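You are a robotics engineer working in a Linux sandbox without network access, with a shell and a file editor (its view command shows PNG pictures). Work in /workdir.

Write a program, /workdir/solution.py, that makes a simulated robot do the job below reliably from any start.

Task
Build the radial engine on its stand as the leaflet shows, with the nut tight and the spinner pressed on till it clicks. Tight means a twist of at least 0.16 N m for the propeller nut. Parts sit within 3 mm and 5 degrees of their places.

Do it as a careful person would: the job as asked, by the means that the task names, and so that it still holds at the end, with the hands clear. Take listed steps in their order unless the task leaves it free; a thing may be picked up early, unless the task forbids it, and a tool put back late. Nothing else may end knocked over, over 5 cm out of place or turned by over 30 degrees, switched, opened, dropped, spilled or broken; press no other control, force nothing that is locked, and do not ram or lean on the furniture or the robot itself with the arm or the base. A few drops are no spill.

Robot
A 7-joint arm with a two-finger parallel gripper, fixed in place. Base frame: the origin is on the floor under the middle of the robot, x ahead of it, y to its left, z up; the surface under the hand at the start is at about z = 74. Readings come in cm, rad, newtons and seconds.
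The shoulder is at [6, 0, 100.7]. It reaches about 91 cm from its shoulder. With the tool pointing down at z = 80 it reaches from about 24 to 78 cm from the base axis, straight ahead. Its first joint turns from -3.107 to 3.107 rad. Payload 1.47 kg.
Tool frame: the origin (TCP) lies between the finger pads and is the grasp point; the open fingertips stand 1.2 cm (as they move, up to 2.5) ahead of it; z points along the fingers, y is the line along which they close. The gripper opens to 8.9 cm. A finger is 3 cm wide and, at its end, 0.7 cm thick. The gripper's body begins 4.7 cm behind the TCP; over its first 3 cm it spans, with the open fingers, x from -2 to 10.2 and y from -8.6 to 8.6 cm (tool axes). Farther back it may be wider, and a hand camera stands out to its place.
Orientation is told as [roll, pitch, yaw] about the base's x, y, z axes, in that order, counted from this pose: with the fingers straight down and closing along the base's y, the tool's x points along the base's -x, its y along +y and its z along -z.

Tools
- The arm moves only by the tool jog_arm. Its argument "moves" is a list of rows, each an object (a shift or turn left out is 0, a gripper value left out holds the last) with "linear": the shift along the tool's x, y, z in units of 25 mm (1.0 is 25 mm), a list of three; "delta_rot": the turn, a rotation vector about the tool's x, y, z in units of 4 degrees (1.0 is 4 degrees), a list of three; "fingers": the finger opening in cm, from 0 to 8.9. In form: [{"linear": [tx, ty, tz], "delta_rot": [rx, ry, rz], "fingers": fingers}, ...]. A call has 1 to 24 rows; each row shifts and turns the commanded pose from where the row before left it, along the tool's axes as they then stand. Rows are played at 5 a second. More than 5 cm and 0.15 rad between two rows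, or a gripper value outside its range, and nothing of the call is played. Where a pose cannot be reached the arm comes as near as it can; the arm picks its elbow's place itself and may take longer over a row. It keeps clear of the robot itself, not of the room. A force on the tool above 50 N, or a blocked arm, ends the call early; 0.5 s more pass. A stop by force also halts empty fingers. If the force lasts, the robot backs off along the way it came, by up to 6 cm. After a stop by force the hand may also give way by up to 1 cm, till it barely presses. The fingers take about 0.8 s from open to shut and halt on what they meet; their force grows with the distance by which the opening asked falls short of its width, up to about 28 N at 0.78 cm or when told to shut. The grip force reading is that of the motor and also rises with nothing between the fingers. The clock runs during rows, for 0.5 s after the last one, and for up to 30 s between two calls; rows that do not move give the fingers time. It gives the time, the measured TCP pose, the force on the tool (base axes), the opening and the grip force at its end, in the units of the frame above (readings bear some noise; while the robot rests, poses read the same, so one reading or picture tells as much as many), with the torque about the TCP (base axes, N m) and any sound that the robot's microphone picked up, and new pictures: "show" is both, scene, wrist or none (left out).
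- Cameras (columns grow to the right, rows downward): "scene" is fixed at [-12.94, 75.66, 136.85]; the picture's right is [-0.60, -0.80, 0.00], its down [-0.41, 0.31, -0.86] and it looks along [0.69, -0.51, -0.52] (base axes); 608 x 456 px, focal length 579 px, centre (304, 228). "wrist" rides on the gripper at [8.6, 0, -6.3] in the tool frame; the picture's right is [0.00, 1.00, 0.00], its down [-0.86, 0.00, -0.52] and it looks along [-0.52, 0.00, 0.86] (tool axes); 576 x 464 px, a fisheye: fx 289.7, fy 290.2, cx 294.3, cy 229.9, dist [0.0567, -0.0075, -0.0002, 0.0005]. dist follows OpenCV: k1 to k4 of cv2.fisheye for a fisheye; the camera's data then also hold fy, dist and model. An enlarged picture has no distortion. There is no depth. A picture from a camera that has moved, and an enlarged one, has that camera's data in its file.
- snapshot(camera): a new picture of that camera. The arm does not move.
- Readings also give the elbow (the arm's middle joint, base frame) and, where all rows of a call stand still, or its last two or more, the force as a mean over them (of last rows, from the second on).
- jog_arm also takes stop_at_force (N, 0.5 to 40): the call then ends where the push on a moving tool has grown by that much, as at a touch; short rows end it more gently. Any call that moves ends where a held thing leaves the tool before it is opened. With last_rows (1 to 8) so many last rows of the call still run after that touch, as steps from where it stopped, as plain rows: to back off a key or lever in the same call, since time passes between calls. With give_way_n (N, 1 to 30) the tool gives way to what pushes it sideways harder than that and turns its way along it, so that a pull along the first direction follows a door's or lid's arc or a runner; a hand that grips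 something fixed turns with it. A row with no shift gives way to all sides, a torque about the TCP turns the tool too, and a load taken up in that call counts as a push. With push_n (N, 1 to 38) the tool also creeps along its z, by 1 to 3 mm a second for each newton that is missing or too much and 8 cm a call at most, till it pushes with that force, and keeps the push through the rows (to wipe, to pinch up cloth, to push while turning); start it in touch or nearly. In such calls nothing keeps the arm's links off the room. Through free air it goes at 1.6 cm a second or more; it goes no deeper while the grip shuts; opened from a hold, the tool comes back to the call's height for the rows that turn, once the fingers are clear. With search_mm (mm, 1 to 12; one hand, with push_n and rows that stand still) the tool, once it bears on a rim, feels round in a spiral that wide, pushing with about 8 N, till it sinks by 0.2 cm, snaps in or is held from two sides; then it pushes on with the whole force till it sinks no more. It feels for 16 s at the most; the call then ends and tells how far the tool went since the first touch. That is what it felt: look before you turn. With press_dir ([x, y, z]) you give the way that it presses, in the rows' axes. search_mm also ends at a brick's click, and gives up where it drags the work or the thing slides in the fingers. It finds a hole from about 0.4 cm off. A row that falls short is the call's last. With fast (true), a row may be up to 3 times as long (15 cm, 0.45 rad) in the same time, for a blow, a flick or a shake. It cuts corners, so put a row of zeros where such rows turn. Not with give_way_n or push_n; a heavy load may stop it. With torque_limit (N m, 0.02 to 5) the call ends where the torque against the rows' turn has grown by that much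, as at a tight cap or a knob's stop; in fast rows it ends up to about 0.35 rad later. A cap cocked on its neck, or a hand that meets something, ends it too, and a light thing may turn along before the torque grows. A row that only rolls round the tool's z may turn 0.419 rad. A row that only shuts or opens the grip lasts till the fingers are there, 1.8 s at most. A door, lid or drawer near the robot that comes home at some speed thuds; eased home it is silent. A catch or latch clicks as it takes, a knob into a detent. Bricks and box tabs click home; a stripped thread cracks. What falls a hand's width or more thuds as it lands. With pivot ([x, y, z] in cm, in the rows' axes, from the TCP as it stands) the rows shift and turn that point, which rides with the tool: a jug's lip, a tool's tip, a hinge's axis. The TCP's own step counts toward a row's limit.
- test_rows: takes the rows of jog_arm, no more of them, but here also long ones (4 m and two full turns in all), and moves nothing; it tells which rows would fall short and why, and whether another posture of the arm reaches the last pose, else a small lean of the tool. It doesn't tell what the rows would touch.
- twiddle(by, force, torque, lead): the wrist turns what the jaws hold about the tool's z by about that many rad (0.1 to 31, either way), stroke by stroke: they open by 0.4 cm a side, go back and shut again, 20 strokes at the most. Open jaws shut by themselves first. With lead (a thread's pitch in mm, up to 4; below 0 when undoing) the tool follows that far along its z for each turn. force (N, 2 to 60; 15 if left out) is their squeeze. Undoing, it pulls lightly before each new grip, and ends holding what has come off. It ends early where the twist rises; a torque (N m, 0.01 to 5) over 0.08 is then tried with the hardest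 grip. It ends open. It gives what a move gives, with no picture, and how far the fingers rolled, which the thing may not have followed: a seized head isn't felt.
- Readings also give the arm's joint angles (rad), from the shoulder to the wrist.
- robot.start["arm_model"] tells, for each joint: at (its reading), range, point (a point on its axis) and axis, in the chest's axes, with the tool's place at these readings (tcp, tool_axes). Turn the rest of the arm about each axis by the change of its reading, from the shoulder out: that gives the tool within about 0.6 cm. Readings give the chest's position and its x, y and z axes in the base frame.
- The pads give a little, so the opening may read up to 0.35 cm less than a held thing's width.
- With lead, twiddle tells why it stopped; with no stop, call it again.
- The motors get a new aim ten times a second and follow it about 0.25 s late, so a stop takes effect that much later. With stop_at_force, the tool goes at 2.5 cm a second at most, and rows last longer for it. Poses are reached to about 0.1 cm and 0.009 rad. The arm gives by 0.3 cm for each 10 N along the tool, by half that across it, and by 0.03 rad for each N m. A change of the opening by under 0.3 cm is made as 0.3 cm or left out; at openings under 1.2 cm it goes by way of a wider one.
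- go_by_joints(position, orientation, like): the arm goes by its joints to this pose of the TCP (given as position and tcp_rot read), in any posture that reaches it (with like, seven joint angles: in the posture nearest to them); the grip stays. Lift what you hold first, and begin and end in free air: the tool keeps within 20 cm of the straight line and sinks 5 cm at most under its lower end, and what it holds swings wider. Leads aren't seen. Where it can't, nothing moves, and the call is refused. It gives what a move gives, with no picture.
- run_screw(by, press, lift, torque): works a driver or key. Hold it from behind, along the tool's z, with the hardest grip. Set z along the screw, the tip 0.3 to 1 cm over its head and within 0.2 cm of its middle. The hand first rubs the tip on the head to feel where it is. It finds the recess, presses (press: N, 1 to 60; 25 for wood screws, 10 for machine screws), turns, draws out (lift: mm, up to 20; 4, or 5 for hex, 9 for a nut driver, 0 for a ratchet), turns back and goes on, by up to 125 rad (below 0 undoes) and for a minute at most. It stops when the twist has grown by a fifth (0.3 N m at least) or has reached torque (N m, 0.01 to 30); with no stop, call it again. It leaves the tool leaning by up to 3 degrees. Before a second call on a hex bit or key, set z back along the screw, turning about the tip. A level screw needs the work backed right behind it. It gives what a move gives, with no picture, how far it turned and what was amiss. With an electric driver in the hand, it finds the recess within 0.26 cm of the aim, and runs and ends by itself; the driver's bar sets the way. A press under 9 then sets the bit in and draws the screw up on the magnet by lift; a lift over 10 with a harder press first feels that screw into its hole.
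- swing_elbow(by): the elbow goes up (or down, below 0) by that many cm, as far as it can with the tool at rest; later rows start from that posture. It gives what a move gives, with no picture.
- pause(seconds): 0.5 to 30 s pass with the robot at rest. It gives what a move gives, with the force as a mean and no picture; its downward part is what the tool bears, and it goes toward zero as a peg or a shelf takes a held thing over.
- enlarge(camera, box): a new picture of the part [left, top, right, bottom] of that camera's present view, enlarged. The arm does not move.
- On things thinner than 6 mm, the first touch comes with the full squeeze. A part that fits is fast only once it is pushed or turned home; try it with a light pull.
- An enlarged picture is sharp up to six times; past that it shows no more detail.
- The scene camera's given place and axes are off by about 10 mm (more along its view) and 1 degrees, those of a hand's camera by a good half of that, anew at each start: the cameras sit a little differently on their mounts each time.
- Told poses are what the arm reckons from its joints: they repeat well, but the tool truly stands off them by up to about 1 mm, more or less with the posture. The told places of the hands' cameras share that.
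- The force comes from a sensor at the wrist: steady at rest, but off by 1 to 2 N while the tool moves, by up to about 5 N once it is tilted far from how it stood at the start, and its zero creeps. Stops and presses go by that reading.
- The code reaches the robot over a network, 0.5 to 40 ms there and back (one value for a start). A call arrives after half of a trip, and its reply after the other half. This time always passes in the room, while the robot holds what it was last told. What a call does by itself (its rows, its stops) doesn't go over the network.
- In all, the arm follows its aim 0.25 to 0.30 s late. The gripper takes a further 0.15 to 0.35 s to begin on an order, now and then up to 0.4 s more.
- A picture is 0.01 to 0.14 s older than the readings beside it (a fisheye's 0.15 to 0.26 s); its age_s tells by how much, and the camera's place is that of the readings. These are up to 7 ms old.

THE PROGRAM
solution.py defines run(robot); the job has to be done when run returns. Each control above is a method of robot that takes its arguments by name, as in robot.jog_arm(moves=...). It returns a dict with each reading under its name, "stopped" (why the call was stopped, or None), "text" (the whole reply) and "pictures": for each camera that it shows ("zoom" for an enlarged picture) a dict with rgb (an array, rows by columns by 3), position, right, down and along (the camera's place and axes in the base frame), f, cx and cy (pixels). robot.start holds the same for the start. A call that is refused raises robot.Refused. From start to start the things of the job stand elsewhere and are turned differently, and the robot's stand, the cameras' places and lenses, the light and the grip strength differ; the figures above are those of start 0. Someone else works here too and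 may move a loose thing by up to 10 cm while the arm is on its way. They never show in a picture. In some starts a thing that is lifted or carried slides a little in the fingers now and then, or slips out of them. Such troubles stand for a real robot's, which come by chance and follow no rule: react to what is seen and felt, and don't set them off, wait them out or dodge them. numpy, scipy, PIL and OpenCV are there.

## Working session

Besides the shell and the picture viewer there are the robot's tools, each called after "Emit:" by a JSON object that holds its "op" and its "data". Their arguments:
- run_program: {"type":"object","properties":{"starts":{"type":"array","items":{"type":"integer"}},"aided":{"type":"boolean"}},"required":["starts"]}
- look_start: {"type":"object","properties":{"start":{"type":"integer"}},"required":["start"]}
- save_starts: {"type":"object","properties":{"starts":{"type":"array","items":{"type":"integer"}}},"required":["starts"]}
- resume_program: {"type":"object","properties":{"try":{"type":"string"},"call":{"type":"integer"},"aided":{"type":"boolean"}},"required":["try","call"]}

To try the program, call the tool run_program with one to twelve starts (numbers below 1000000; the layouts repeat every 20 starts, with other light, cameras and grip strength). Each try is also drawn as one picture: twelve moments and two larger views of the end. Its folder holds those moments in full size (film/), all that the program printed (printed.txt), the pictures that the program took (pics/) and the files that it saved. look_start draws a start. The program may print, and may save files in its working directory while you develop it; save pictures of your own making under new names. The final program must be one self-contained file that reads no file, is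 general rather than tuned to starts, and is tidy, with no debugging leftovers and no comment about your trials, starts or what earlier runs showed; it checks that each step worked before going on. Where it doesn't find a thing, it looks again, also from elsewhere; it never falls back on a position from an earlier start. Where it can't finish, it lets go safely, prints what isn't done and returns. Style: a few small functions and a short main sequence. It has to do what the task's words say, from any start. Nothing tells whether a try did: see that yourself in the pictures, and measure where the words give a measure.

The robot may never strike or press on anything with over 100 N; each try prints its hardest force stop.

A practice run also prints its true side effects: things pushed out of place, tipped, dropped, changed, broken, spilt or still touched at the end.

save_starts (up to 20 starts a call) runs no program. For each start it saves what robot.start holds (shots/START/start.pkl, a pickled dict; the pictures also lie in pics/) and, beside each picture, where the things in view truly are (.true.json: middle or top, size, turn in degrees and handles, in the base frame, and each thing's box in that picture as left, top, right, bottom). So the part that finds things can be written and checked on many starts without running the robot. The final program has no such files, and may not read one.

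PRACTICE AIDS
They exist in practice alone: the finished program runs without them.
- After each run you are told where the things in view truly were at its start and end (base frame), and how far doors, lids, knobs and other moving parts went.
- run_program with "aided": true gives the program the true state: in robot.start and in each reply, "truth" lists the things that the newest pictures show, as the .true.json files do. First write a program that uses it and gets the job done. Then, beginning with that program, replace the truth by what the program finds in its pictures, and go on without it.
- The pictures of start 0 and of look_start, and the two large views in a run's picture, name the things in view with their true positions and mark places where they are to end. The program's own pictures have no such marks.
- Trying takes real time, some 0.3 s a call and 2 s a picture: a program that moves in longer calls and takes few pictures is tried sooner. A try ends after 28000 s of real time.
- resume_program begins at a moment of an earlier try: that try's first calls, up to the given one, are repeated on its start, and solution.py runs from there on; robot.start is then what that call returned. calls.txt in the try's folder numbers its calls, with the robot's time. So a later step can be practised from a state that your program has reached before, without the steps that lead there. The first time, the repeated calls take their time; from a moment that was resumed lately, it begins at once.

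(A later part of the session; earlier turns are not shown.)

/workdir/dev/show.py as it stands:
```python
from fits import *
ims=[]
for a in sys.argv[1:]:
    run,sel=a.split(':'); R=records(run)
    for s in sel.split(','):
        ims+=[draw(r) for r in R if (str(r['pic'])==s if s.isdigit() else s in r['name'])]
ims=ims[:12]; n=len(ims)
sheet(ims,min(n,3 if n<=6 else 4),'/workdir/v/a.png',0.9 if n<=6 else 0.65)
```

Emit:
{"op": "run_program", "data": {"starts": [12,13,14,15,16,17,18,19,5,6,9,11], "aided": true}}

```text
start 12: the program ran to its end; ended at 972 s after 520 calls; force stops 0; side effects: none; picture: runs/022_start12/film.png
truly, at the start (base frame, cm): exhaust ring middle [58.5, -2.2, 74.7], turned -26.0 degrees; cam gear middle [39.9, 9.7, 75.7], turned 161.0 degrees; nose case middle [51.8, -27.0, 75.5], turned -105.0 degrees; ignition ring middle [41.4, -14.8, 74.5], turned 142.0 degrees; drive washer middle [65.4, 11.2, 74.5], turned 114.0 degrees; two-blade propeller middle [66.7, 38.8, 74.6], turned -96.0 degrees; pressure washer middle [62.0, -19.4, 74.4], turned -121.0 degrees; engine cylinder middle [44.3, 2.1, 75.2], turned 149.0 degrees; engine cylinder middle [58.0, 58.0, 75.2], turned 110.0 degrees; engine cylinder middle [43.7, 38.5, 75.2], turned -156.0 degrees; engine cylinder middle [36.4, 48.0, 75.2], turned 57.0 degrees; engine cylinder middle [43.1, 25.6, 75.2], turned 173.0 degrees; engine cylinder middle [52.4, 37.3, 75.2], turned -83.0 degrees; engine cylinder middle [44.2, 53.6, 75.2], turned -74.0 degrees; propeller nut middle [58.0, -34.9, 74.5], turned 154.0 degrees; spinner middle [37.5, -0.2, 75.4], turned 15.0 degrees
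truly, at the end (base frame, cm): exhaust ring middle [51.9, 15.1, 76.3], turned 0.0 degrees; nose case middle [52.0, 15.0, 81.5], turned -45.0 degrees; ignition ring middle [52.0, 15.0, 81.3], turned -172.0 degrees; drive washer middle [52.0, 15.0, 83.5], turned 129.0 degrees; two-blade propeller middle [52.0, 15.0, 84.6], turned -90.0 degrees; pressure washer middle [52.0, 15.1, 85.7], turned -90.0 degrees; engine cylinder middle [46.8, 17.6, 78.7], turned 154.0 degrees; engine cylinder middle [46.8, 12.5, 78.7], turned -154.0 degrees; engine cylinder middle [55.6, 19.6, 78.7], turned 51.0 degrees; engine cylinder middle [57.8, 15.0, 78.7], turned 0.0 degrees; engine cylinder middle [50.7, 20.7, 78.7], turned 103.0 degrees; engine cylinder middle [55.6, 10.5, 78.7], turned -51.0 degrees; engine cylinder middle [50.7, 9.4, 78.7], turned -103.0 degrees; propeller nut middle [52.0, 15.0, 86.7], turned -158.0 degrees; spinner middle [52.0, 15.0, 88.8], turned 30.0 degrees; crankcase stand middle [52.0, 15.0, 81.1], turned -90.0 degrees
The engine is built.

start 13: the program ran to its end; ended at 1296 s after 657 calls; force stops 0; side effects: none; picture: runs/022_start13/film.png
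truly, at the start (base frame, cm): exhaust ring middle [60.6, -2.3, 74.7], turned -84.0 degrees; cam gear middle [49.8, -20.8, 75.7], turned 178.0 degrees; nose case middle [45.3, -8.3, 75.5], turned 77.0 degrees; ignition ring middle [42.6, -18.4, 74.5], turned 69.0 degrees; drive washer middle [65.5, -22.9, 74.5], turned -149.0 degrees; two-blade propeller middle [57.7, 45.6, 74.6], turned -83.0 degrees; pressure washer middle [37.2, 3.9, 74.4], turned 131.0 degrees; engine cylinder middle [41.7, 25.2, 75.2], turned 77.0 degrees; engine cylinder middle [40.6, 56.7, 75.2], turned -76.0 degrees; engine cylinder middle [37.9, 44.4, 75.2], turned -101.0 degrees; engine cylinder middle [76.1, 41.7, 75.2], turned -13.0 degrees; engine cylinder middle [63.2, 20.7, 75.2], turned 157.0 degrees; engine cylinder middle [45.7, 45.3, 75.2], turned 127.0 degrees; engine cylinder middle [50.6, 53.8, 75.2], turned 94.0 degrees; propeller nut middle [44.7, -28.1, 74.5], turned -103.0 degrees; spinner middle [56.0, -15.1, 75.4], turned -111.0 degrees
truly, at the end (base frame, cm): exhaust ring middle [51.8, 15.1, 76.3], turned -59.0 degrees; nose case middle [52.0, 15.0, 81.5], turned 107.0 degrees; ignition ring middle [52.1, 15.0, 81.3], turned 115.0 degrees; drive washer middle [52.0, 15.0, 83.5], turned -104.0 degrees; two-blade propeller middle [52.0, 15.0, 84.6], turned -90.0 degrees; pressure washer middle [52.0, 15.1, 85.7], turned 126.0 degrees; engine cylinder middle [55.6, 19.6, 78.7], turned 51.0 degrees; engine cylinder middle [50.7, 9.4, 78.7], turned -103.0 degrees; engine cylinder middle [55.6, 10.5, 78.7], turned -51.0 degrees; engine cylinder middle [46.8, 12.5, 78.7], turned -154.0 degrees; engine cylinder middle [50.7, 20.7, 78.7], turned 103.0 degrees; engine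 cylinder middle [57.8, 15.0, 78.7], turned 0.0 degrees; engine cylinder middle [46.8, 17.5, 78.7], turned 154.0 degrees; propeller nut middle [52.0, 15.0, 86.7], turned -43.0 degrees; spinner middle [52.0, 15.0, 88.8], turned -78.0 degrees; crankcase stand middle [52.0, 15.0, 81.1], turned -90.0 degrees
Trouble: the cylinder has slid in the fingers
Trouble: no cylinder within reach
Trouble: stopped in row 5: the held thing left the tool; the commanded pose is now the measured one
The engine is built.

start 14: the program ran to its end; ended at 964 s after 511 calls; force stops 0; side effects: none; picture: runs/022_start14/film.png
truly, at the start (base frame, cm): exhaust ring middle [72.3, -10.8, 74.7], turned -167.0 degrees; cam gear middle [73.2, 12.4, 75.7], turned 44.0 degrees; nose case middle [49.6, 11.1, 75.5], turned 5.0 degrees; ignition ring middle [64.5, -25.2, 74.5], turned 128.0 degrees; drive washer middle [54.1, -20.9, 74.5], turned -111.0 degrees; two-blade propeller middle [68.0, 43.0, 74.6], turned 89.0 degrees; pressure washer middle [51.8, -6.5, 74.4], turned 123.0 degrees; engine cylinder middle [71.4, 24.2, 75.2], turned 122.0 degrees; engine cylinder middle [51.8, 40.7, 75.2], turned 115.0 degrees; engine cylinder middle [49.9, 56.8, 75.2], turned -91.0 degrees; engine cylinder middle [52.7, 23.1, 75.2], turned -63.0 degrees; engine cylinder middle [46.0, 20.9, 75.2], turned -87.0 degrees; engine cylinder middle [77.2, 26.0, 75.2], turned 89.0 degrees; engine cylinder middle [61.0, 24.6, 75.2], turned 86.0 degrees; propeller nut middle [58.6, -36.0, 74.5], turned -128.0 degrees; spinner middle [52.0, -11.6, 75.4], turned 1.0 degrees
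truly, at the end (base frame, cm): exhaust ring middle [61.9, 10.0, 76.3], turned -141.0 degrees; nose case middle [62.0, 10.0, 81.5], turned 5.0 degrees; ignition ring middle [62.1, 10.0, 81.3], turned 158.0 degrees; drive washer middle [62.0, 10.0, 83.5], turned -80.0 degrees; two-blade propeller middle [62.0, 10.0, 84.6], turned 90.0 degrees; pressure washer middle [62.0, 10.0, 85.7], turned 138.0 degrees; engine cylinder middle [60.7, 15.7, 78.7], turned 103.0 degrees; engine cylinder middle [56.8, 12.5, 78.7], turned 154.0 degrees; engine cylinder middle [56.8, 7.5, 78.7], turned -154.0 degrees; engine cylinder middle [65.6, 5.5, 78.7], turned -51.0 degrees; engine cylinder middle [60.8, 4.4, 78.7], turned -103.0 degrees; engine cylinder middle [67.8, 10.0, 78.7], turned 0.0 degrees; engine cylinder middle [65.6, 14.5, 78.7], turned 52.0 degrees; propeller nut middle [62.0, 10.0, 86.7], turned -83.0 degrees; spinner middle [62.0, 10.0, 88.8], turned 30.0 degrees; crankcase stand middle [62.0, 10.0, 81.1], turned -90.0 degrees
The engine is built.

start 15: the program ran to its end; ended at 671 s after 310 calls; force stops 0; side effects: none; picture: runs/022_start15/film.png
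truly, at the start (base frame, cm): exhaust ring middle [56.3, 4.3, 74.7], turned -89.0 degrees; cam gear middle [50.9, 31.8, 75.7], turned -159.0 degrees; nose case middle [37.5, -2.5, 75.5], turned 92.0 degrees; ignition ring middle [39.9, -18.0, 74.5], turned -32.0 degrees; drive washer middle [51.0, -7.2, 74.5], turned -57.0 degrees; two-blade propeller middle [60.8, 44.6, 74.6], turned -88.0 degrees; pressure washer middle [67.8, -1.2, 74.4], turned 127.0 degrees; engine cylinder middle [66.9, 31.9, 75.2], turned 73.0 degrees; engine cylinder middle [67.5, 54.0, 75.2], turned 16.0 degrees; engine cylinder middle [57.8, 63.9, 75.2], turned 91.0 degrees; engine cylinder middle [43.9, 61.3, 75.2], turned 90.0 degrees; engine cylinder middle [37.9, 18.9, 75.2], turned 132.0 degrees; engine cylinder middle [41.8, 48.6, 75.2], turned 62.0 degrees; engine cylinder middle [42.3, 28.2, 75.2], turned 82.0 degrees; propeller nut middle [66.1, 16.2, 74.5], turned -155.0 degrees; spinner middle [38.1, 4.8, 75.4], turned 170.0 degrees
truly, at the end (base frame, cm): exhaust ring middle [56.3, 4.3, 74.7], turned -89.0 degrees; cam gear middle [50.9, 31.8, 75.7], turned -159.0 degrees; nose case middle [37.5, -2.5, 75.5], turned 92.0 degrees; ignition ring middle [39.9, -18.0, 74.5], turned -32.0 degrees; drive washer middle [51.0, -7.2, 74.5], turned -57.0 degrees; two-blade propeller middle [60.8, 44.6, 74.6], turned -88.0 degrees; pressure washer middle [67.8, -1.2, 74.4], turned 127.0 degrees; engine cylinder middle [66.9, 31.9, 75.2], turned 73.0 degrees; engine cylinder middle [67.5, 54.0, 75.2], turned 16.0 degrees; engine cylinder middle [57.8, 63.9, 75.2], turned 91.0 degrees; engine cylinder middle [43.9, 61.3, 75.2], turned 90.0 degrees; engine cylinder middle [37.9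, 18.9, 75.2], turned 132.0 degrees; engine cylinder middle [41.8, 48.6, 75.2], turned 62.0 degrees; engine cylinder middle [42.3, 28.2, 75.2], turned 82.0 degrees; propeller nut middle [66.1, 16.2, 74.5], turned -155.0 degrees; spinner middle [38.1, 4.8, 75.4], turned 170.0 degrees
Trouble: no exhaust ring where it was expected
Trouble: no exhaust ring within reach
Trouble: no exhaust ring within reach
Trouble: no exhaust ring within reach
Trouble: no exhaust ring within reach
Trouble: no exhaust ring within reach
Trouble: no exhaust ring within reach
Trouble: no exhaust ring within reach
Not mounted: exhaust ring, cam gear, cylinder, cylinder, cylinder, cylinder, cylinder, cylinder, cylinder, nose case, ignition ring, drive washer, propeller, pressure washer, propeller nut, spinner

start 16: the program ran to its end; ended at 1046 s after 564 calls; force stops 1, the hardest at 50 N; side effects: rad spinner is still touched; picture: runs/022_start16/film.png
truly, at the start (base frame, cm): exhaust ring middle [60.1, 19.8, 74.7], turned -45.0 degrees; cam gear middle [47.5, 13.8, 75.7], turned -153.0 degrees; nose case middle [70.4, 12.1, 75.5], turned 139.0 degrees; ignition ring middle [62.8, 1.5, 74.5], turned 166.0 degrees; drive washer middle [50.4, 7.0, 74.5], turned -132.0 degrees; two-blade propeller middle [33.2, 53.7, 74.6], turned -45.0 degrees; pressure washer middle [57.6, 7.5, 74.4], turned -155.0 degrees; engine cylinder middle [20.2, 34.5, 75.2], turned 15.0 degrees; engine cylinder middle [14.7, 50.7, 75.2], turned -49.0 degrees; engine cylinder middle [24.1, 52.5, 75.2], turned -8.0 degrees; engine cylinder middle [33.4, 37.8, 75.2], turned 78.0 degrees; engine cylinder middle [40.3, 16.5, 75.2], turned 55.0 degrees; engine cylinder middle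 [31.0, 67.5, 75.2], turned 9.0 degrees; engine cylinder middle [30.2, 24.6, 75.2], turned 167.0 degrees; propeller nut middle [70.1, 26.1, 74.5], turned 149.0 degrees; spinner middle [70.7, -1.4, 75.4], turned -55.0 degrees
truly, at the end (base frame, cm): exhaust ring middle [43.8, 29.8, 76.3], turned -2.0 degrees; nose case middle [43.9, 29.7, 81.5], turned 168.0 degrees; ignition ring middle [43.9, 29.7, 81.3], turned -163.0 degrees; drive washer middle [43.9, 29.7, 83.5], turned -102.0 degrees; two-blade propeller middle [43.9, 29.7, 84.6], turned -46.0 degrees; engine cylinder middle [49.6, 29.1, 78.7], turned -6.0 degrees; engine cylinder middle [42.0, 24.2, 78.7], turned -109.0 degrees; engine cylinder middle [46.9, 24.8, 78.7], turned -58.0 degrees; engine cylinder middle [47.9, 33.8, 78.7], turned 45.0 degrees; engine cylinder middle [43.2, 35.5, 78.7], turned 96.0 degrees; engine cylinder middle [38.4, 27.8, 78.7], turned -161.0 degrees; engine cylinder middle [38.9, 32.8, 78.7], turned 148.0 degrees; propeller nut middle [43.9, 29.7, 86.7], turned 164.0 degrees; spinner middle [48.4, 33.4, 107.5], turned 55.0 degrees; crankcase stand middle [43.9, 29.7, 81.1], turned -45.0 degrees; leaflet middle [67.1, 51.7, 87.3], turned -47.0 degrees
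Trouble: no cam gear where it was expected
Trouble: the spinner has slid in the fingers
Trouble: no free place for the spinner
Trouble: no free place for the spinner
Trouble: no free place for the spinner
Trouble: no free place for the spinner
Trouble: no free place for the spinner
Trouble: no free place for the spinner
Trouble: no free place for the spinner
Not mounted: spinner

start 17: the program ran to its end; ended at 670 s after 315 calls; force stops 0; side effects: none; picture: runs/022_start17/film.png
truly, at the start (base frame, cm): exhaust ring middle [48.9, 31.2, 74.7], turned -31.0 degrees; cam gear middle [39.6, 24.1, 75.7], turned -167.0 degrees; nose case middle [41.1, 14.1, 75.5], turned 57.0 degrees; ignition ring middle [66.1, 22.8, 74.5], turned 165.0 degrees; drive washer middle [31.3, 23.4, 74.5], turned -152.0 degrees; two-blade propeller middle [22.9, 65.4, 74.6], turned -49.0 degrees; pressure washer middle [51.1, 10.3, 74.4], turned 65.0 degrees; engine cylinder middle [4.8, 72.1, 75.2], turned 125.0 degrees; engine cylinder middle [13.2, 42.3, 75.2], turned -72.0 degrees; engine cylinder middle [18.4, 51.9, 75.2], turned -59.0 degrees; engine cylinder middle [-4.3, 72.0, 75.2], turned -83.0 degrees; engine cylinder middle [23.7, 55.8, 75.2], turned -51.0 degrees; engine cylinder middle [26.8, 79.8, 75.2], turned 176.0 degrees; engine cylinder middle [4.3, 57.6, 75.2], turned 126.0 degrees; propeller nut middle [56.4, 18.8, 74.5], turned 100.0 degrees; spinner middle [45.1, 47.0, 75.4], turned 37.0 degrees
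truly, at the end (base frame, cm): exhaust ring middle [48.9, 31.2, 74.7], turned -31.0 degrees; cam gear middle [39.6, 24.1, 75.7], turned -167.0 degrees; nose case middle [41.1, 14.1, 75.5], turned 57.0 degrees; ignition ring middle [66.1, 22.8, 74.5], turned 165.0 degrees; drive washer middle [31.3, 23.4, 74.5], turned -152.0 degrees; two-blade propeller middle [22.9, 65.4, 74.6], turned -49.0 degrees; pressure washer middle [51.1, 10.3, 74.4], turned 65.0 degrees; engine cylinder middle [4.8, 72.1, 75.2], turned 125.0 degrees; engine cylinder middle [13.2, 42.3, 75.2], turned -72.0 degrees; engine cylinder middle [18.4, 51.9, 75.2], turned -59.0 degrees; engine cylinder middle [-4.3, 72.0, 75.2], turned -83.0 degrees; engine cylinder middle [23.7, 55.8, 75.2], turned -51.0 degrees; engine cylinder middle [26.8, 79.8, 75.2], turned 176.0 degrees; engine cylinder middle [4.3, 57.6, 75.2], turned 126.0 degrees; propeller nut middle [56.4, 18.8, 74.5], turned 100.0 degrees; spinner middle [45.1, 47.0, 75.4], turned 37.0 degrees
Trouble: no exhaust ring where it was expected
Trouble: no exhaust ring within reach
Trouble: no exhaust ring within reach
Trouble: no exhaust ring within reach
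Trouble: no exhaust ring within reach
Trouble: no exhaust ring within reach
Trouble: no exhaust ring within reach
Trouble: no exhaust ring within reach
Not mounted: exhaust ring, cam gear, cylinder, cylinder, cylinder, cylinder, cylinder, cylinder, cylinder, nose case, ignition ring, drive washer, propeller, pressure washer, propeller nut, spinner

start 18: the program ran to its end; ended at 962 s after 492 calls; force stops 0; side effects: none; picture: runs/022_start18/film.png
truly, at the start (base frame, cm): exhaust ring middle [49.9, -1.2, 74.7], turned -80.0 degrees; cam gear middle [59.3, 9.9, 75.7], turned -21.0 degrees; nose case middle [35.7, -6.9, 75.5], turned -60.0 degrees; ignition ring middle [60.0, -14.4, 74.5], turned 6.0 degrees; drive washer middle [42.0, -21.1, 74.5], turned -160.0 degrees; two-blade propeller middle [60.3, 32.7, 74.6], turned -97.0 degrees; pressure washer middle [68.3, -15.1, 74.4], turned -172.0 degrees; engine cylinder middle [34.2, 17.8, 75.2], turned -24.0 degrees; engine cylinder middle [37.0, 40.0, 75.2], turned -59.0 degrees; engine cylinder middle [44.2, 49.9, 75.2], turned -69.0 degrees; engine cylinder middle [37.9, 57.5, 75.2], turned -114.0 degrees; engine cylinder middle [30.4, 44.8, 75.2], turned -89.0 degrees; engine cylinder middle [45.8, 31.8, 75.2], turned -65.0 degrees; engine cylinder middle [50.5, 42.9, 75.2], turned 100.0 degrees; propeller nut middle [56.1, -30.0, 74.5], turned 163.0 degrees; spinner middle [50.8, -16.4, 75.4], turned -157.0 degrees
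truly, at the end (base frame, cm): exhaust ring middle [46.9, 15.1, 76.3], turned -53.0 degrees; nose case middle [47.0, 15.0, 81.5], turned -30.0 degrees; ignition ring middle [47.0, 15.0, 81.3], turned 37.0 degrees; drive washer middle [47.0, 15.1, 83.5], turned -114.0 degrees; two-blade propeller middle [47.0, 15.0, 84.6], turned -90.0 degrees; pressure washer middle [47.0, 15.0, 85.7], turned -127.0 degrees; engine cylinder middle [52.8, 15.1, 78.7], turned 0.0 degrees; engine cylinder middle [45.7, 9.4, 78.7], turned -103.0 degrees; engine cylinder middle [41.8, 12.5, 78.7], turned -154.0 degrees; engine cylinder middle [41.8, 17.6, 78.7], turned 154.0 degrees; engine cylinder middle [50.6, 19.6, 78.7], turned 51.0 degrees; engine cylinder middle [50.6, 10.5, 78.7], turned -51.0 degrees; engine cylinder middle [45.7, 20.7, 78.7], turned 103.0 degrees; propeller nut middle [47.0, 15.0, 86.7], turned -152.0 degrees; spinner middle [47.0, 15.0, 88.8], turned -111.0 degrees; leaflet middle [76.8, 10.1, 87.3], turned -90.0 degrees
The engine is built.

start 19: the program ran to its end; ended at 569 s after 348 calls; force stops 0; side effects: rad jug7 is still touched; picture: runs/022_start19/film.png
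truly, at the start (base frame, cm): exhaust ring middle [73.5, 32.2, 74.7], turned 36.0 degrees; cam gear middle [14.3, 54.3, 75.7], turned 55.0 degrees; nose case middle [63.4, 7.8, 75.5], turned 132.0 degrees; ignition ring middle [31.4, 23.9, 74.5], turned 14.0 degrees; drive washer middle [57.2, 29.2, 74.5], turned -130.0 degrees; two-blade propeller middle [19.0, 78.4, 74.6], turned -45.0 degrees; pressure washer middle [56.1, 10.4, 74.4], turned 130.0 degrees; engine cylinder middle [31.5, 64.5, 75.2], turned -53.0 degrees; engine cylinder middle [9.8, 61.9, 75.2], turned 173.0 degrees; engine cylinder middle [12.4, 70.2, 75.2], turned 90.0 degrees; engine cylinder middle [24.7, 56.4, 75.2], turned -143.0 degrees; engine cylinder middle [41.1, 57.4, 75.2], turned -78.0 degrees; engine cylinder middle [39.2, 33.4, 75.2], turned -105.0 degrees; engine cylinder middle [7.1, 79.1, 75.2], turned -123.0 degrees; propeller nut middle [46.5, 20.7, 74.5], turned 141.0 degrees; spinner middle [57.6, 40.9, 75.4], turned -8.0 degrees
truly, at the end (base frame, cm): exhaust ring middle [33.2, 47.3, 76.3], turned 77.0 degrees; cam gear middle [33.2, 47.4, 79.3], turned 28.0 degrees; nose case middle [63.4, 7.8, 75.5], turned 132.0 degrees; ignition ring middle [31.4, 23.9, 74.5], turned 14.0 degrees; drive washer middle [57.2, 29.2, 74.5], turned -130.0 degrees; two-blade propeller middle [19.0, 78.4, 74.6], turned -45.0 degrees; pressure washer middle [56.1, 10.4, 74.4], turned 130.0 degrees; engine cylinder middle [37.3, 51.4, 78.7], turned 45.0 degrees; engine cylinder middle [32.6, 53.1, 78.7], turned 96.0 degrees; engine cylinder middle [27.8, 45.4, 78.7], turned -161.0 degrees; engine cylinder middle [28.4, 50.5, 78.7], turned 148.0 degrees; engine cylinder middle [36.3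, 42.5, 78.7], turned -58.0 degrees; engine cylinder middle [39.0, 46.7, 78.7], turned -6.0 degrees; engine cylinder middle [7.7, 54.0, 104.2], turned 178.0 degrees; propeller nut middle [46.5, 20.7, 74.5], turned 141.0 degrees; spinner middle [57.6, 40.9, 75.4], turned -8.0 degrees
Trouble: the cam gear was missed
Trouble: the cylinder could not be put down
Trouble: the cylinder could not be put down
Trouble: the cylinder could not be put down
Trouble: the cylinder could not be put down
Trouble: the cylinder could not be put down
Trouble: the cylinder could not be put down
Trouble: the cylinder could not be put down
Trouble: the cylinder could not be put down
Not mounted: cylinder, nose case, ignition ring, drive washer, propeller, pressure washer, propeller nut, spinner

start 5: the program ran to its end; ended at 1087 s after 565 calls; force stops 0; side effects: rad spinner is still touched; picture: runs/022_start5/film.png
truly, at the start (base frame, cm): exhaust ring middle [53.5, -3.1, 74.7], turned -88.0 degrees; cam gear middle [40.3, 19.9, 75.7], turned -17.0 degrees; nose case middle [45.6, -16.6, 75.5], turned -105.0 degrees; ignition ring middle [67.0, -12.2, 74.5], turned -106.0 degrees; drive washer middle [40.8, 2.4, 74.5], turned 57.0 degrees; two-blade propeller middle [61.5, 56.7, 74.6], turned 89.0 degrees; pressure washer middle [66.8, 4.1, 74.4], turned 137.0 degrees; engine cylinder middle [55.8, 40.4, 75.2], turned 115.0 degrees; engine cylinder middle [79.0, 42.7, 75.2], turned 108.0 degrees; engine cylinder middle [67.4, 26.0, 75.2], turned 52.0 degrees; engine cylinder middle [46.0, 45.0, 75.2], turned -129.0 degrees; engine cylinder middle [39.9, 31.6, 75.2], turned -170.0 degrees; engine cylinder middle [43.0, 58.2, 75.2], turned 158.0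 degrees; engine cylinder middle [54.5, 56.1, 75.2], turned 23.0 degrees; propeller nut middle [45.3, 7.8, 74.5], turned 30.0 degrees; spinner middle [55.6, 8.5, 75.4], turned 146.0 degrees
truly, at the end (base frame, cm): exhaust ring middle [51.8, 20.1, 76.3], turned -63.0 degrees; nose case middle [52.0, 20.0, 81.5], turned -60.0 degrees; ignition ring middle [51.9, 20.0, 81.3], turned -75.0 degrees; drive washer middle [52.0, 20.0, 83.5], turned 72.0 degrees; two-blade propeller middle [52.0, 20.0, 84.6], turned 90.0 degrees; pressure washer middle [52.0, 20.0, 85.7], turned 152.0 degrees; engine cylinder middle [57.8, 20.1, 78.7], turned 0.0 degrees; engine cylinder middle [46.8, 22.5, 78.7], turned 154.0 degrees; engine cylinder middle [55.6, 24.6, 78.7], turned 51.0 degrees; engine cylinder middle [55.6, 15.5, 78.7], turned -51.0 degrees; engine cylinder middle [50.7, 25.7, 78.7], turned 103.0 degrees; engine cylinder middle [46.8, 17.5, 78.7], turned -154.0 degrees; engine cylinder middle [50.7, 14.4, 78.7], turned -103.0 degrees; propeller nut middle [52.0, 20.0, 86.7], turned 123.0 degrees; spinner middle [55.5, 21.5, 107.6], turned 72.0 degrees; crankcase stand middle [52.0, 20.0, 81.1], turned -90.0 degrees
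Trouble: the spinner has slid in the fingers
Trouble: no free place for the spinner
Trouble: no free place for the spinner
Trouble: no free place for the spinner
Trouble: no free place for the spinner
Trouble: no free place for the spinner
Trouble: no free place for the spinner
Trouble: no free place for the spinner
Not mounted: spinner

start 6: the program ran to its end; ended at 1330 s after 675 calls; force stops 0; side effects: none; picture: runs/022_start6/film.png
truly, at the start (base frame, cm): exhaust ring middle [61.1, -8.1, 74.7], turned 0.0 degrees; cam gear middle [60.6, 21.9, 75.7], turned 169.0 degrees; nose case middle [47.1, -10.8, 75.5], turned -46.0 degrees; ignition ring middle [77.6, -24.2, 74.5], turned 134.0 degrees; drive washer middle [55.0, -24.6, 74.5], turned -137.0 degrees; two-blade propeller middle [66.9, 34.7, 74.6], turned -93.0 degrees; pressure washer middle [54.4, -31.4, 74.4], turned 92.0 degrees; engine cylinder middle [45.2, 11.5, 75.2], turned -95.0 degrees; engine cylinder middle [53.2, 22.6, 75.2], turned -176.0 degrees; engine cylinder middle [46.4, 35.1, 75.2], turned -167.0 degrees; engine cylinder middle [49.2, 49.1, 75.2], turned 84.0 degrees; engine cylinder middle [55.6, 27.6, 75.2], turned 168.0 degrees; engine cylinder middle [77.2, 40.2, 75.2], turned -116.0 degrees; engine cylinder middle [42.1, 50.5, 75.2], turned 49.0 degrees; propeller nut middle [73.2, -1.6, 74.5], turned 163.0 degrees; spinner middle [48.7, -20.3, 75.4], turned -157.0 degrees
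truly, at the end (base frame, cm): exhaust ring middle [57.1, 10.1, 76.3], turned 15.0 degrees; nose case middle [57.0, 10.0, 81.5], turned -16.0 degrees; ignition ring middle [57.0, 10.1, 81.3], turned 164.0 degrees; drive washer middle [57.0, 10.1, 83.5], turned -92.0 degrees; two-blade propeller middle [57.0, 10.0, 84.6], turned -91.0 degrees; pressure washer middle [57.0, 10.1, 85.7], turned 136.0 degrees; engine cylinder middle [55.7, 4.4, 78.7], turned -103.0 degrees; engine cylinder middle [55.7, 15.7, 78.7], turned 103.0 degrees; engine cylinder middle [51.8, 12.6, 78.7], turned 154.0 degrees; engine cylinder middle [62.8, 10.0, 78.7], turned 0.0 degrees; engine cylinder middle [60.6, 14.6, 78.7], turned 51.0 degrees; engine cylinder middle [60.6, 5.5, 78.7], turned -51.0 degrees; engine cylinder middle [51.8, 7.5, 78.7], turned -154.0 degrees; propeller nut middle [57.0, 10.0, 86.7], turned 179.0 degrees; spinner middle [57.0, 10.0, 88.8], turned -128.0 degrees; crankcase stand middle [57.0, 10.0, 81.1], turned -90.0 degrees
Trouble: stopped in row 9: the held thing left the tool; the commanded pose is now the measured one
Trouble: the cylinder has slid in the fingers
Trouble: stopped in row 11: the held thing left the tool; the commanded pose is now the measured one
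The engine is built.

start 9: the program ran to its end; ended at 1033 s after 547 calls; force stops 0; side effects: none; picture: runs/022_start9/film.png
truly, at the start (base frame, cm): exhaust ring middle [46.7, 40.1, 74.7], turned 45.0 degrees; cam gear middle [10.7, 52.2, 75.7], turned -18.0 degrees; nose case middle [42.3, 25.5, 75.5], turned 51.0 degrees; ignition ring middle [57.3, 33.4, 74.5], turned 72.0 degrees; drive washer middle [19.0, 38.0, 74.5], turned 24.0 degrees; two-blade propeller middle [26.5, 72.0, 74.6], turned -48.0 degrees; pressure washer middle [32.1, 25.7, 74.4], turned 24.0 degrees; engine cylinder middle [9.0, 61.1, 75.2], turned 43.0 degrees; engine cylinder middle [41.3, 58.6, 75.2], turned -93.0 degrees; engine cylinder middle [-0.8, 61.1, 75.2], turned 145.0 degrees; engine cylinder middle [3.8, 77.2, 75.2], turned 171.0 degrees; engine cylinder middle [20.9, 60.8, 75.2], turned -105.0 degrees; engine cylinder middle [12.2, 69.7, 75.2], turned 27.0 degrees; engine cylinder middle [16.0, 46.0, 75.2], turned -166.0 degrees; propeller nut middle [50.6, 29.7, 74.5], turned 37.0 degrees; spinner middle [48.3, 17.7, 75.4], turned -8.0 degrees
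truly, at the end (base frame, cm): exhaust ring middle [29.5, 50.8, 76.3], turned 72.0 degrees; nose case middle [29.7, 50.9, 81.5], turned 82.0 degrees; ignition ring middle [29.7, 50.9, 81.3], turned 102.0 degrees; drive washer middle [29.7, 50.9, 83.5], turned 25.0 degrees; two-blade propeller middle [29.7, 50.9, 84.6], turned -45.0 degrees; pressure washer middle [29.6, 50.9, 85.7], turned 39.0 degrees; engine cylinder middle [33.8, 55.0, 78.7], turned 45.0 degrees; engine cylinder middle [35.4, 50.3, 78.7], turned -6.0 degrees; engine cylinder middle [24.2, 49.0, 78.7], turned -161.0 degrees; engine cylinder middle [27.8, 45.5, 78.7], turned -109.0 degrees; engine cylinder middle [24.8, 54.0, 78.7], turned 148.0 degrees; engine cylinder middle [32.8, 46.0, 78.7], turned -58.0 degrees; engine cylinder middle [29.0, 56.7, 78.7], turned 96.0 degrees; propeller nut middle [29.7, 50.9, 86.7], turned 67.0 degrees; spinner middle [29.7, 50.9, 88.8], turned 37.0 degrees; crankcase stand middle [29.7, 50.9, 81.1], turned -45.0 degrees
The engine is built.

start 11: the program ran to its end; ended at 1158 s after 622 calls; force stops 0; side effects: none; picture: runs/022_start11/film.png
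truly, at the start (base frame, cm): exhaust ring middle [66.6, 8.3, 74.7], turned -92.0 degrees; cam gear middle [45.0, 34.0, 75.7], turned -138.0 degrees; nose case middle [48.7, 2.1, 75.5], turned 6.0 degrees; ignition ring middle [65.7, -16.7, 74.5], turned -72.0 degrees; drive washer middle [41.4, 15.8, 74.5], turned -117.0 degrees; two-blade propeller middle [64.8, 49.2, 74.6], turned -97.0 degrees; pressure washer middle [57.2, 1.3, 74.4], turned -12.0 degrees; engine cylinder middle [40.4, 48.4, 75.2], turned 88.0 degrees; engine cylinder middle [51.4, 51.5, 75.2], turned 24.0 degrees; engine cylinder middle [53.0, 61.1, 75.2], turned 24.0 degrees; engine cylinder middle [42.0, 23.8, 75.2], turned -105.0 degrees; engine cylinder middle [72.2, 41.2, 75.2], turned -72.0 degrees; engine cylinder middle [44.9, 40.2, 75.2], turned 158.0 degrees; engine cylinder middle [54.7, 36.4, 75.2], turned -22.0 degrees; propeller nut middle [48.3, 15.0, 74.5], turned -178.0 degrees; spinner middle [57.9, -19.3, 75.4], turned 58.0 degrees
truly, at the end (base frame, cm): exhaust ring middle [57.0, 25.2, 76.3], turned -82.0 degrees; nose case middle [57.0, 25.0, 81.5], turned 35.0 degrees; ignition ring middle [56.9, 25.1, 81.3], turned -27.0 degrees; drive washer middle [57.0, 25.0, 83.5], turned -120.0 degrees; two-blade propeller middle [57.0, 25.0, 84.6], turned -90.0 degrees; pressure washer middle [56.9, 25.0, 85.7], turned 17.0 degrees; engine cylinder middle [51.8, 27.5, 78.7], turned 154.0 degrees; engine cylinder middle [60.6, 29.6, 78.7], turned 51.0 degrees; engine cylinder middle [51.8, 22.5, 78.7], turned -154.0 degrees; engine cylinder middle [55.7, 19.4, 78.7], turned -103.0 degrees; engine cylinder middle [62.8, 25.0, 78.7], turned 0.0 degrees; engine cylinder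 middle [55.7, 30.7, 78.7], turned 103.0 degrees; engine cylinder middle [60.6, 20.5, 78.7], turned -51.0 degrees; propeller nut middle [57.0, 25.0, 86.7], turned 91.0 degrees; spinner middle [57.0, 25.0, 88.8], turned 99.0 degrees; crankcase stand middle [57.0, 25.0, 81.1], turned -90.0 degrees
Trouble: the cylinder does not sit right
The engine is built.
```

```bash
cd /workdir && for s in 15 17; do grep -m1 -B3 TROUBLE runs/022_start$s/log.txt | cut -c1-200; done; for s in 16 5; do echo; grep -m1 -B12 "spinner has slid" runs/022_start$s/log.txt | cut -c1-220; done; echo; grep -m1 -B6 -A3 "could not be put" runs/022_start19/log.txt | cut -c1-220; echo; grep -m1 -B16 -A3 "does not sit" runs/022_start11/log.txt | cut -c1-200; grep STOP runs/022_start16/log.txt | cut -c1-250; cd dev; python show.py 022_start15:exhaust 022_start17:exhaust 022_start16:spinner 022_start5:spinner
```

```text
[36 t69] take_stock (15.9s) 
[36 t69] CHECKPOINT exhaust ring
[40 t88]   fit exhaust ring q=0.38 d=[ 0.51 -0.23 -0.  ] r(deg)=[ 0. -0.  0.] err [ 0.59 -0.3  -0.  ] yaw 0.0 truetilt 0
[40 t88] install TROUBLE no exhaust ring where it was expected post [ 0.11 57.98 84.7   1.42 -0.19 -0.  ] w 2.56 q [ 0.17  0.64 -0.07  1.46  0.01  1.23  1.41] F [-0.4, -0.1, -0.2]
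[35 t63] take_stock (14.3s) 
[35 t63] CHECKPOINT exhaust ring
[39 t82]   fit exhaust ring q=0.36 d=[ 0.56  0.1  -0.  ] r(deg)=[ 0. -0.  0.] err [ 0.78  0.03 -0.  ] yaw 0.0 truetilt 0
[39 t82] install TROUBLE no exhaust ring where it was expected post [ 0.64 60.51 84.78  1.43 -0.21 -0.  ] w 2.56 q [ 0.78  0.76 -0.19  1.27  0.1   1.33  1.38] F [-0.2, 0.4, 0.0]

[544 t1012]   fit spinner q=0.88 d=[-0.    0.    0.01] r(deg)=[0.02 0.06 0.  ] err [-0.06  0.16 -0.06] yaw 0.0 truetilt 0
[545 t1012]   TEXT jog_arm stops so far: 1, the hardest at 50 N
[546 t1013]   TEXT jog_arm stops so far: 1, the hardest at 50 N
[547 t1014]   TEXT jog_arm stops so far: 1, the hardest at 50 N
[547 t1016]     feel False left [0.01 0.03 0.9 ] F [-1.1, -1.0, 0.0] M [0.12, -0.08, 0.0]
[548 t1016]   TEXT jog_arm stops so far: 1, the hardest at 50 N
[549 t1018]   TEXT jog_arm stops so far: 1, the hardest at 50 N
[550 t1020]   TEXT jog_arm stops so far: 1, the hardest at 50 N
[550 t1022] click_on (0.0s) False h 0.71
[551 t1022]   TEXT jog_arm stops so far: 1, the hardest at 50 N
[552 t1024]   TEXT jog_arm stops so far: 1, the hardest at 50 N
[554 t1027]   fit spinner q=0.90 d=[ 0.1   0.07 -0.1 ] r(deg)=[ 0.5  -8.47 -0.04] err [-0.09  0.1   0.01] yaw 0.0 truetilt 9
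[554 t1027] enter TROUBLE the spinner has slid in the fingers post [ 0.67 48.13 91.85 -0.39 -0.02  0.05] w 2.69 q [ 0.3   0.06  0.36  2.14 -0.03  0.9  -0.37] F [-0.7, -0.7, -0.2]

[522 t1013] take (0.0s) spinner post [ 0.16 54.49 76.83  0.44  0.    0.  ] w 2.8 q [ 0.19  0.53 -0.03  1.94  0.03  0.68  0.41] F [-0.7, -0.4, 0.7]
[522 t1013] plan_lift (0.0s) aside 0.0 3
[526 t1020]   fit spinner q=0.93 d=[0.01 0.03 0.1 ] r(deg)=[-0.46  0.05  0.02] err [ 0.04  0.05 -0.06] yaw 0.0 truetilt 0
[529 t1025]     feel False left [0.03 0.02 0.16] F [-0.5, -0.4, 1.3] M [0.08, -0.08, -0.01]
[532 t1031] click_on (0.0s) False h -0.53
[536 t1037]   fit spinner q=0.93 d=[-0.15  0.01 -0.78] r(deg)=[ 0.05 -0.33  0.03] err [0.01 0.07 0.08] yaw 0.0 truetilt 1
[539 t1041]     feel False left [ 0.05 -0.    0.31] F [-0.7, -0.5, 1.4] M [0.06, -0.08, -0.02]
[542 t1048] click_on (0.0s) False h 0.14
[546 t1053]   fit spinner q=0.93 d=[-0.07 -0.01 -0.06] r(deg)=[-0.17 -0.25  0.  ] err [0.07 0.01 0.03] yaw 0.0 truetilt 0
[549 t1057]     feel False left [-0.06  0.01  0.83] F [-0.8, -0.3, 0.6] M [0.04, -0.11, -0.01]
[552 t1063] click_on (0.0s) False h 0.28
[556 t1068]   fit spinner q=0.89 d=[ 0.15  0.01 -0.13] r(deg)=[ -0.09 -14.41   0.01] err [0.07 0.02 0.06] yaw 0.0 truetilt 15
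[556 t1068] enter TROUBLE the spinner has slid in the fingers post [ 0.41 50.39 91.66  0.4   0.01  0.  ] w 2.72 q [ 0.32  0.16  0.09  2.   -0.    0.98  0.4 ] F [-0.7, -0.1, 0.4]

[316 t512] CHECKPOINT cylinder
[318 t517] withdraw (0.0s) post [  1.14  54.02 107.99  -1.57   0.    -0.  ] w 8.89 q [ 1.11  0.23  0.04  1.44 -0.01  1.48 -1.56] F [0.6, 0.4, 0.3]
[322 t524]   fit cylinder q=0.78 d=[-0.41 -0.18 -0.  ] r(deg)=[ 0.   -0.   -8.51] err [-0.18 -0.06 -0.  ] yaw 0.2 truetilt 0
[327 t531] take (0.0s) cylinder post [ 1.57 77.65 77.22  0.58  0.    0.4 ] w 2.48 q [ 1.76  1.17 -0.29  0.93  0.02  0.74  0.69] F [0.9, 0.4, 0.5]
[327 t531] plan_lift (0.0s) aside 0.0 3
[330 t538]     feel False left [0.02 0.04 2.87] F [0.8, 0.6, 1.0] M [-0.09, 0.09, 0.01]
[330 t538] set_down TROUBLE the cylinder could not be put down post [ 1.54 60.56 79.98  0.57  0.    0.4 ] w 2.48 q [ 1.99  0.56 -0.43  1.99 -0.08  0.33  0.76] F [0.8, 0.6, 1.0]
[332 t541]     feel False left [0.01 0.05 2.83] F [0.8, 0.3, 1.2] M [-0.06, 0.1, 0.02]
[332 t541] set_down TROUBLE the cylinder could not be put down post [ 1.54 60.57 79.94  0.57  0.    0.41] w 2.48 q [ 1.99  0.56 -0.43  2.   -0.09  0.31  0.77] F [0.8, 0.3, 1.2]
[334 t545]     feel False left [-0.05 -0.03  2.86] F [0.9, 0.6, 1.0] M [-0.07, 0.11, 0.02]

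[262 t418]     feel False left [-0.01  0.01  0.43] F [0.2, -0.4, 0.0] M [0.04, 0.01, 0.01]
[263 t419] sink (0.0s) True goal 1.50 h 1.57
[263 t419] enter (0.5s) post [ 0.57 52.65 81.84 -2.13  0.   -0.03] w 2.52 q [ 0.26  0.39  0.33  2.01 -0.23  0.75 -1.96] F [-0.3, -0.2, 0.7]
[263 t419] sink (0.0s) True goal 2.00 h 1.57
[264 t420] sink (0.0s) True goal 0.40 h 0.57
[265 t422]     feel False left [ 0.   -0.02  0.34] F [-0.1, -0.1, 0.9] M [0.0, 0.02, 0.04]
[266 t423]     feel False left [0.   0.   0.32] F [0.0, -0.2, 1.3] M [0.01, 0.05, 0.04]
[267 t424]     feel False left [0.   0.   0.31] F [0.0, -0.4, 1.4] M [0.03, 0.03, 0.04]
[268 t426]     feel False left [0.   0.   0.29] F [-0.2, -0.3, 1.4] M [0.04, 0.02, 0.06]
[268 t426] sink (0.0s) True goal 0.10 h 0.40
[269 t427]     feel False left [0.   0.   0.99] F [0.0, -0.4, 1.4] M [0.04, 0.05, 0.05]
[269 t427] lower (0.0s) h 0.39
[275 t434]   fit cylinder q=0.78 d=[ 0.14 -0.04  0.29] r(deg)=[1.14 1.14 0.14] err [ 0.24 -0.06 -0.17] yaw 0.1 truetilt 2
[279 t443]   fit cylinder q=0.79 d=[0.01 0.04 0.35] r(deg)=[-0.29 -2.24  0.11] err [ 0.11  0.02 -0.1 ] yaw 0.1 truetilt 2
[282 t450]   fit cylinder q=0.76 d=[-0.03  0.03  0.41] r(deg)=[-1.55 -2.7   0.32] err [ 0.08  0.02 -0.04] yaw 0.3 truetilt 2
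[288 t460] take (0.0s) cylinder post [ 0.56 52.58 80.6  -2.14 -0.01 -0.06] w 2.48 q [ 0.35  0.4   0.24  2.04 -0.21  0.68 -1.97] F [-0.2, -0.1, 0.7]
[288 t460] install TROUBLE the cylinder does not sit right post [ 0.56 52.58 80.6  -2.14 -0.01 -0.06] w 2.48 q [ 0.35  0.4   0.24  2.04 -0.21  0.68 -1.97] F [-0.2, -0.1, 0.7]
[295 t479] set_down (0.0s) post [ 0.69 51.83 84.81 -2.14 -0.   -0.01] w 4.12 q [ 0.35  0.32  0.36  2.02 -0.16  0.82 -2.03] F [-0.3, -0.2, 0.7]
[295 t479] clear_hand (0.1s) post [ 0.69 51.83 84.81 -2.14 -0.   -0.01] w 4.12 q [ 0.35  0.32  0.36  2.02 -0.16  0.82 -2.03] F [-0.3, -0.2, 0.7]
[297 t482] withdraw (0.0s) post [  0.69  54.01 108.02  -1.57  -0.     0.  ] w 4.12 q [ 0.66  0.22  0.04  1.44 -0.    1.48 -1.57] F [0.0, -0.2, 0.5]
[504 t903]   STOP twiddle the twist at the wrist rose to the torque asked for [43.85, 29.73, 88.9] F [-0.6, -0.3, -0.2]
[531 t992]   STOP jog_arm stopped in row 4: the force on the tool passed its limit at 50 N (the readings are from after the stop); the commanded pose is now the measured one [43.87, 29.74, 89.72] F [-1.0, -0.6, 0.5]
```

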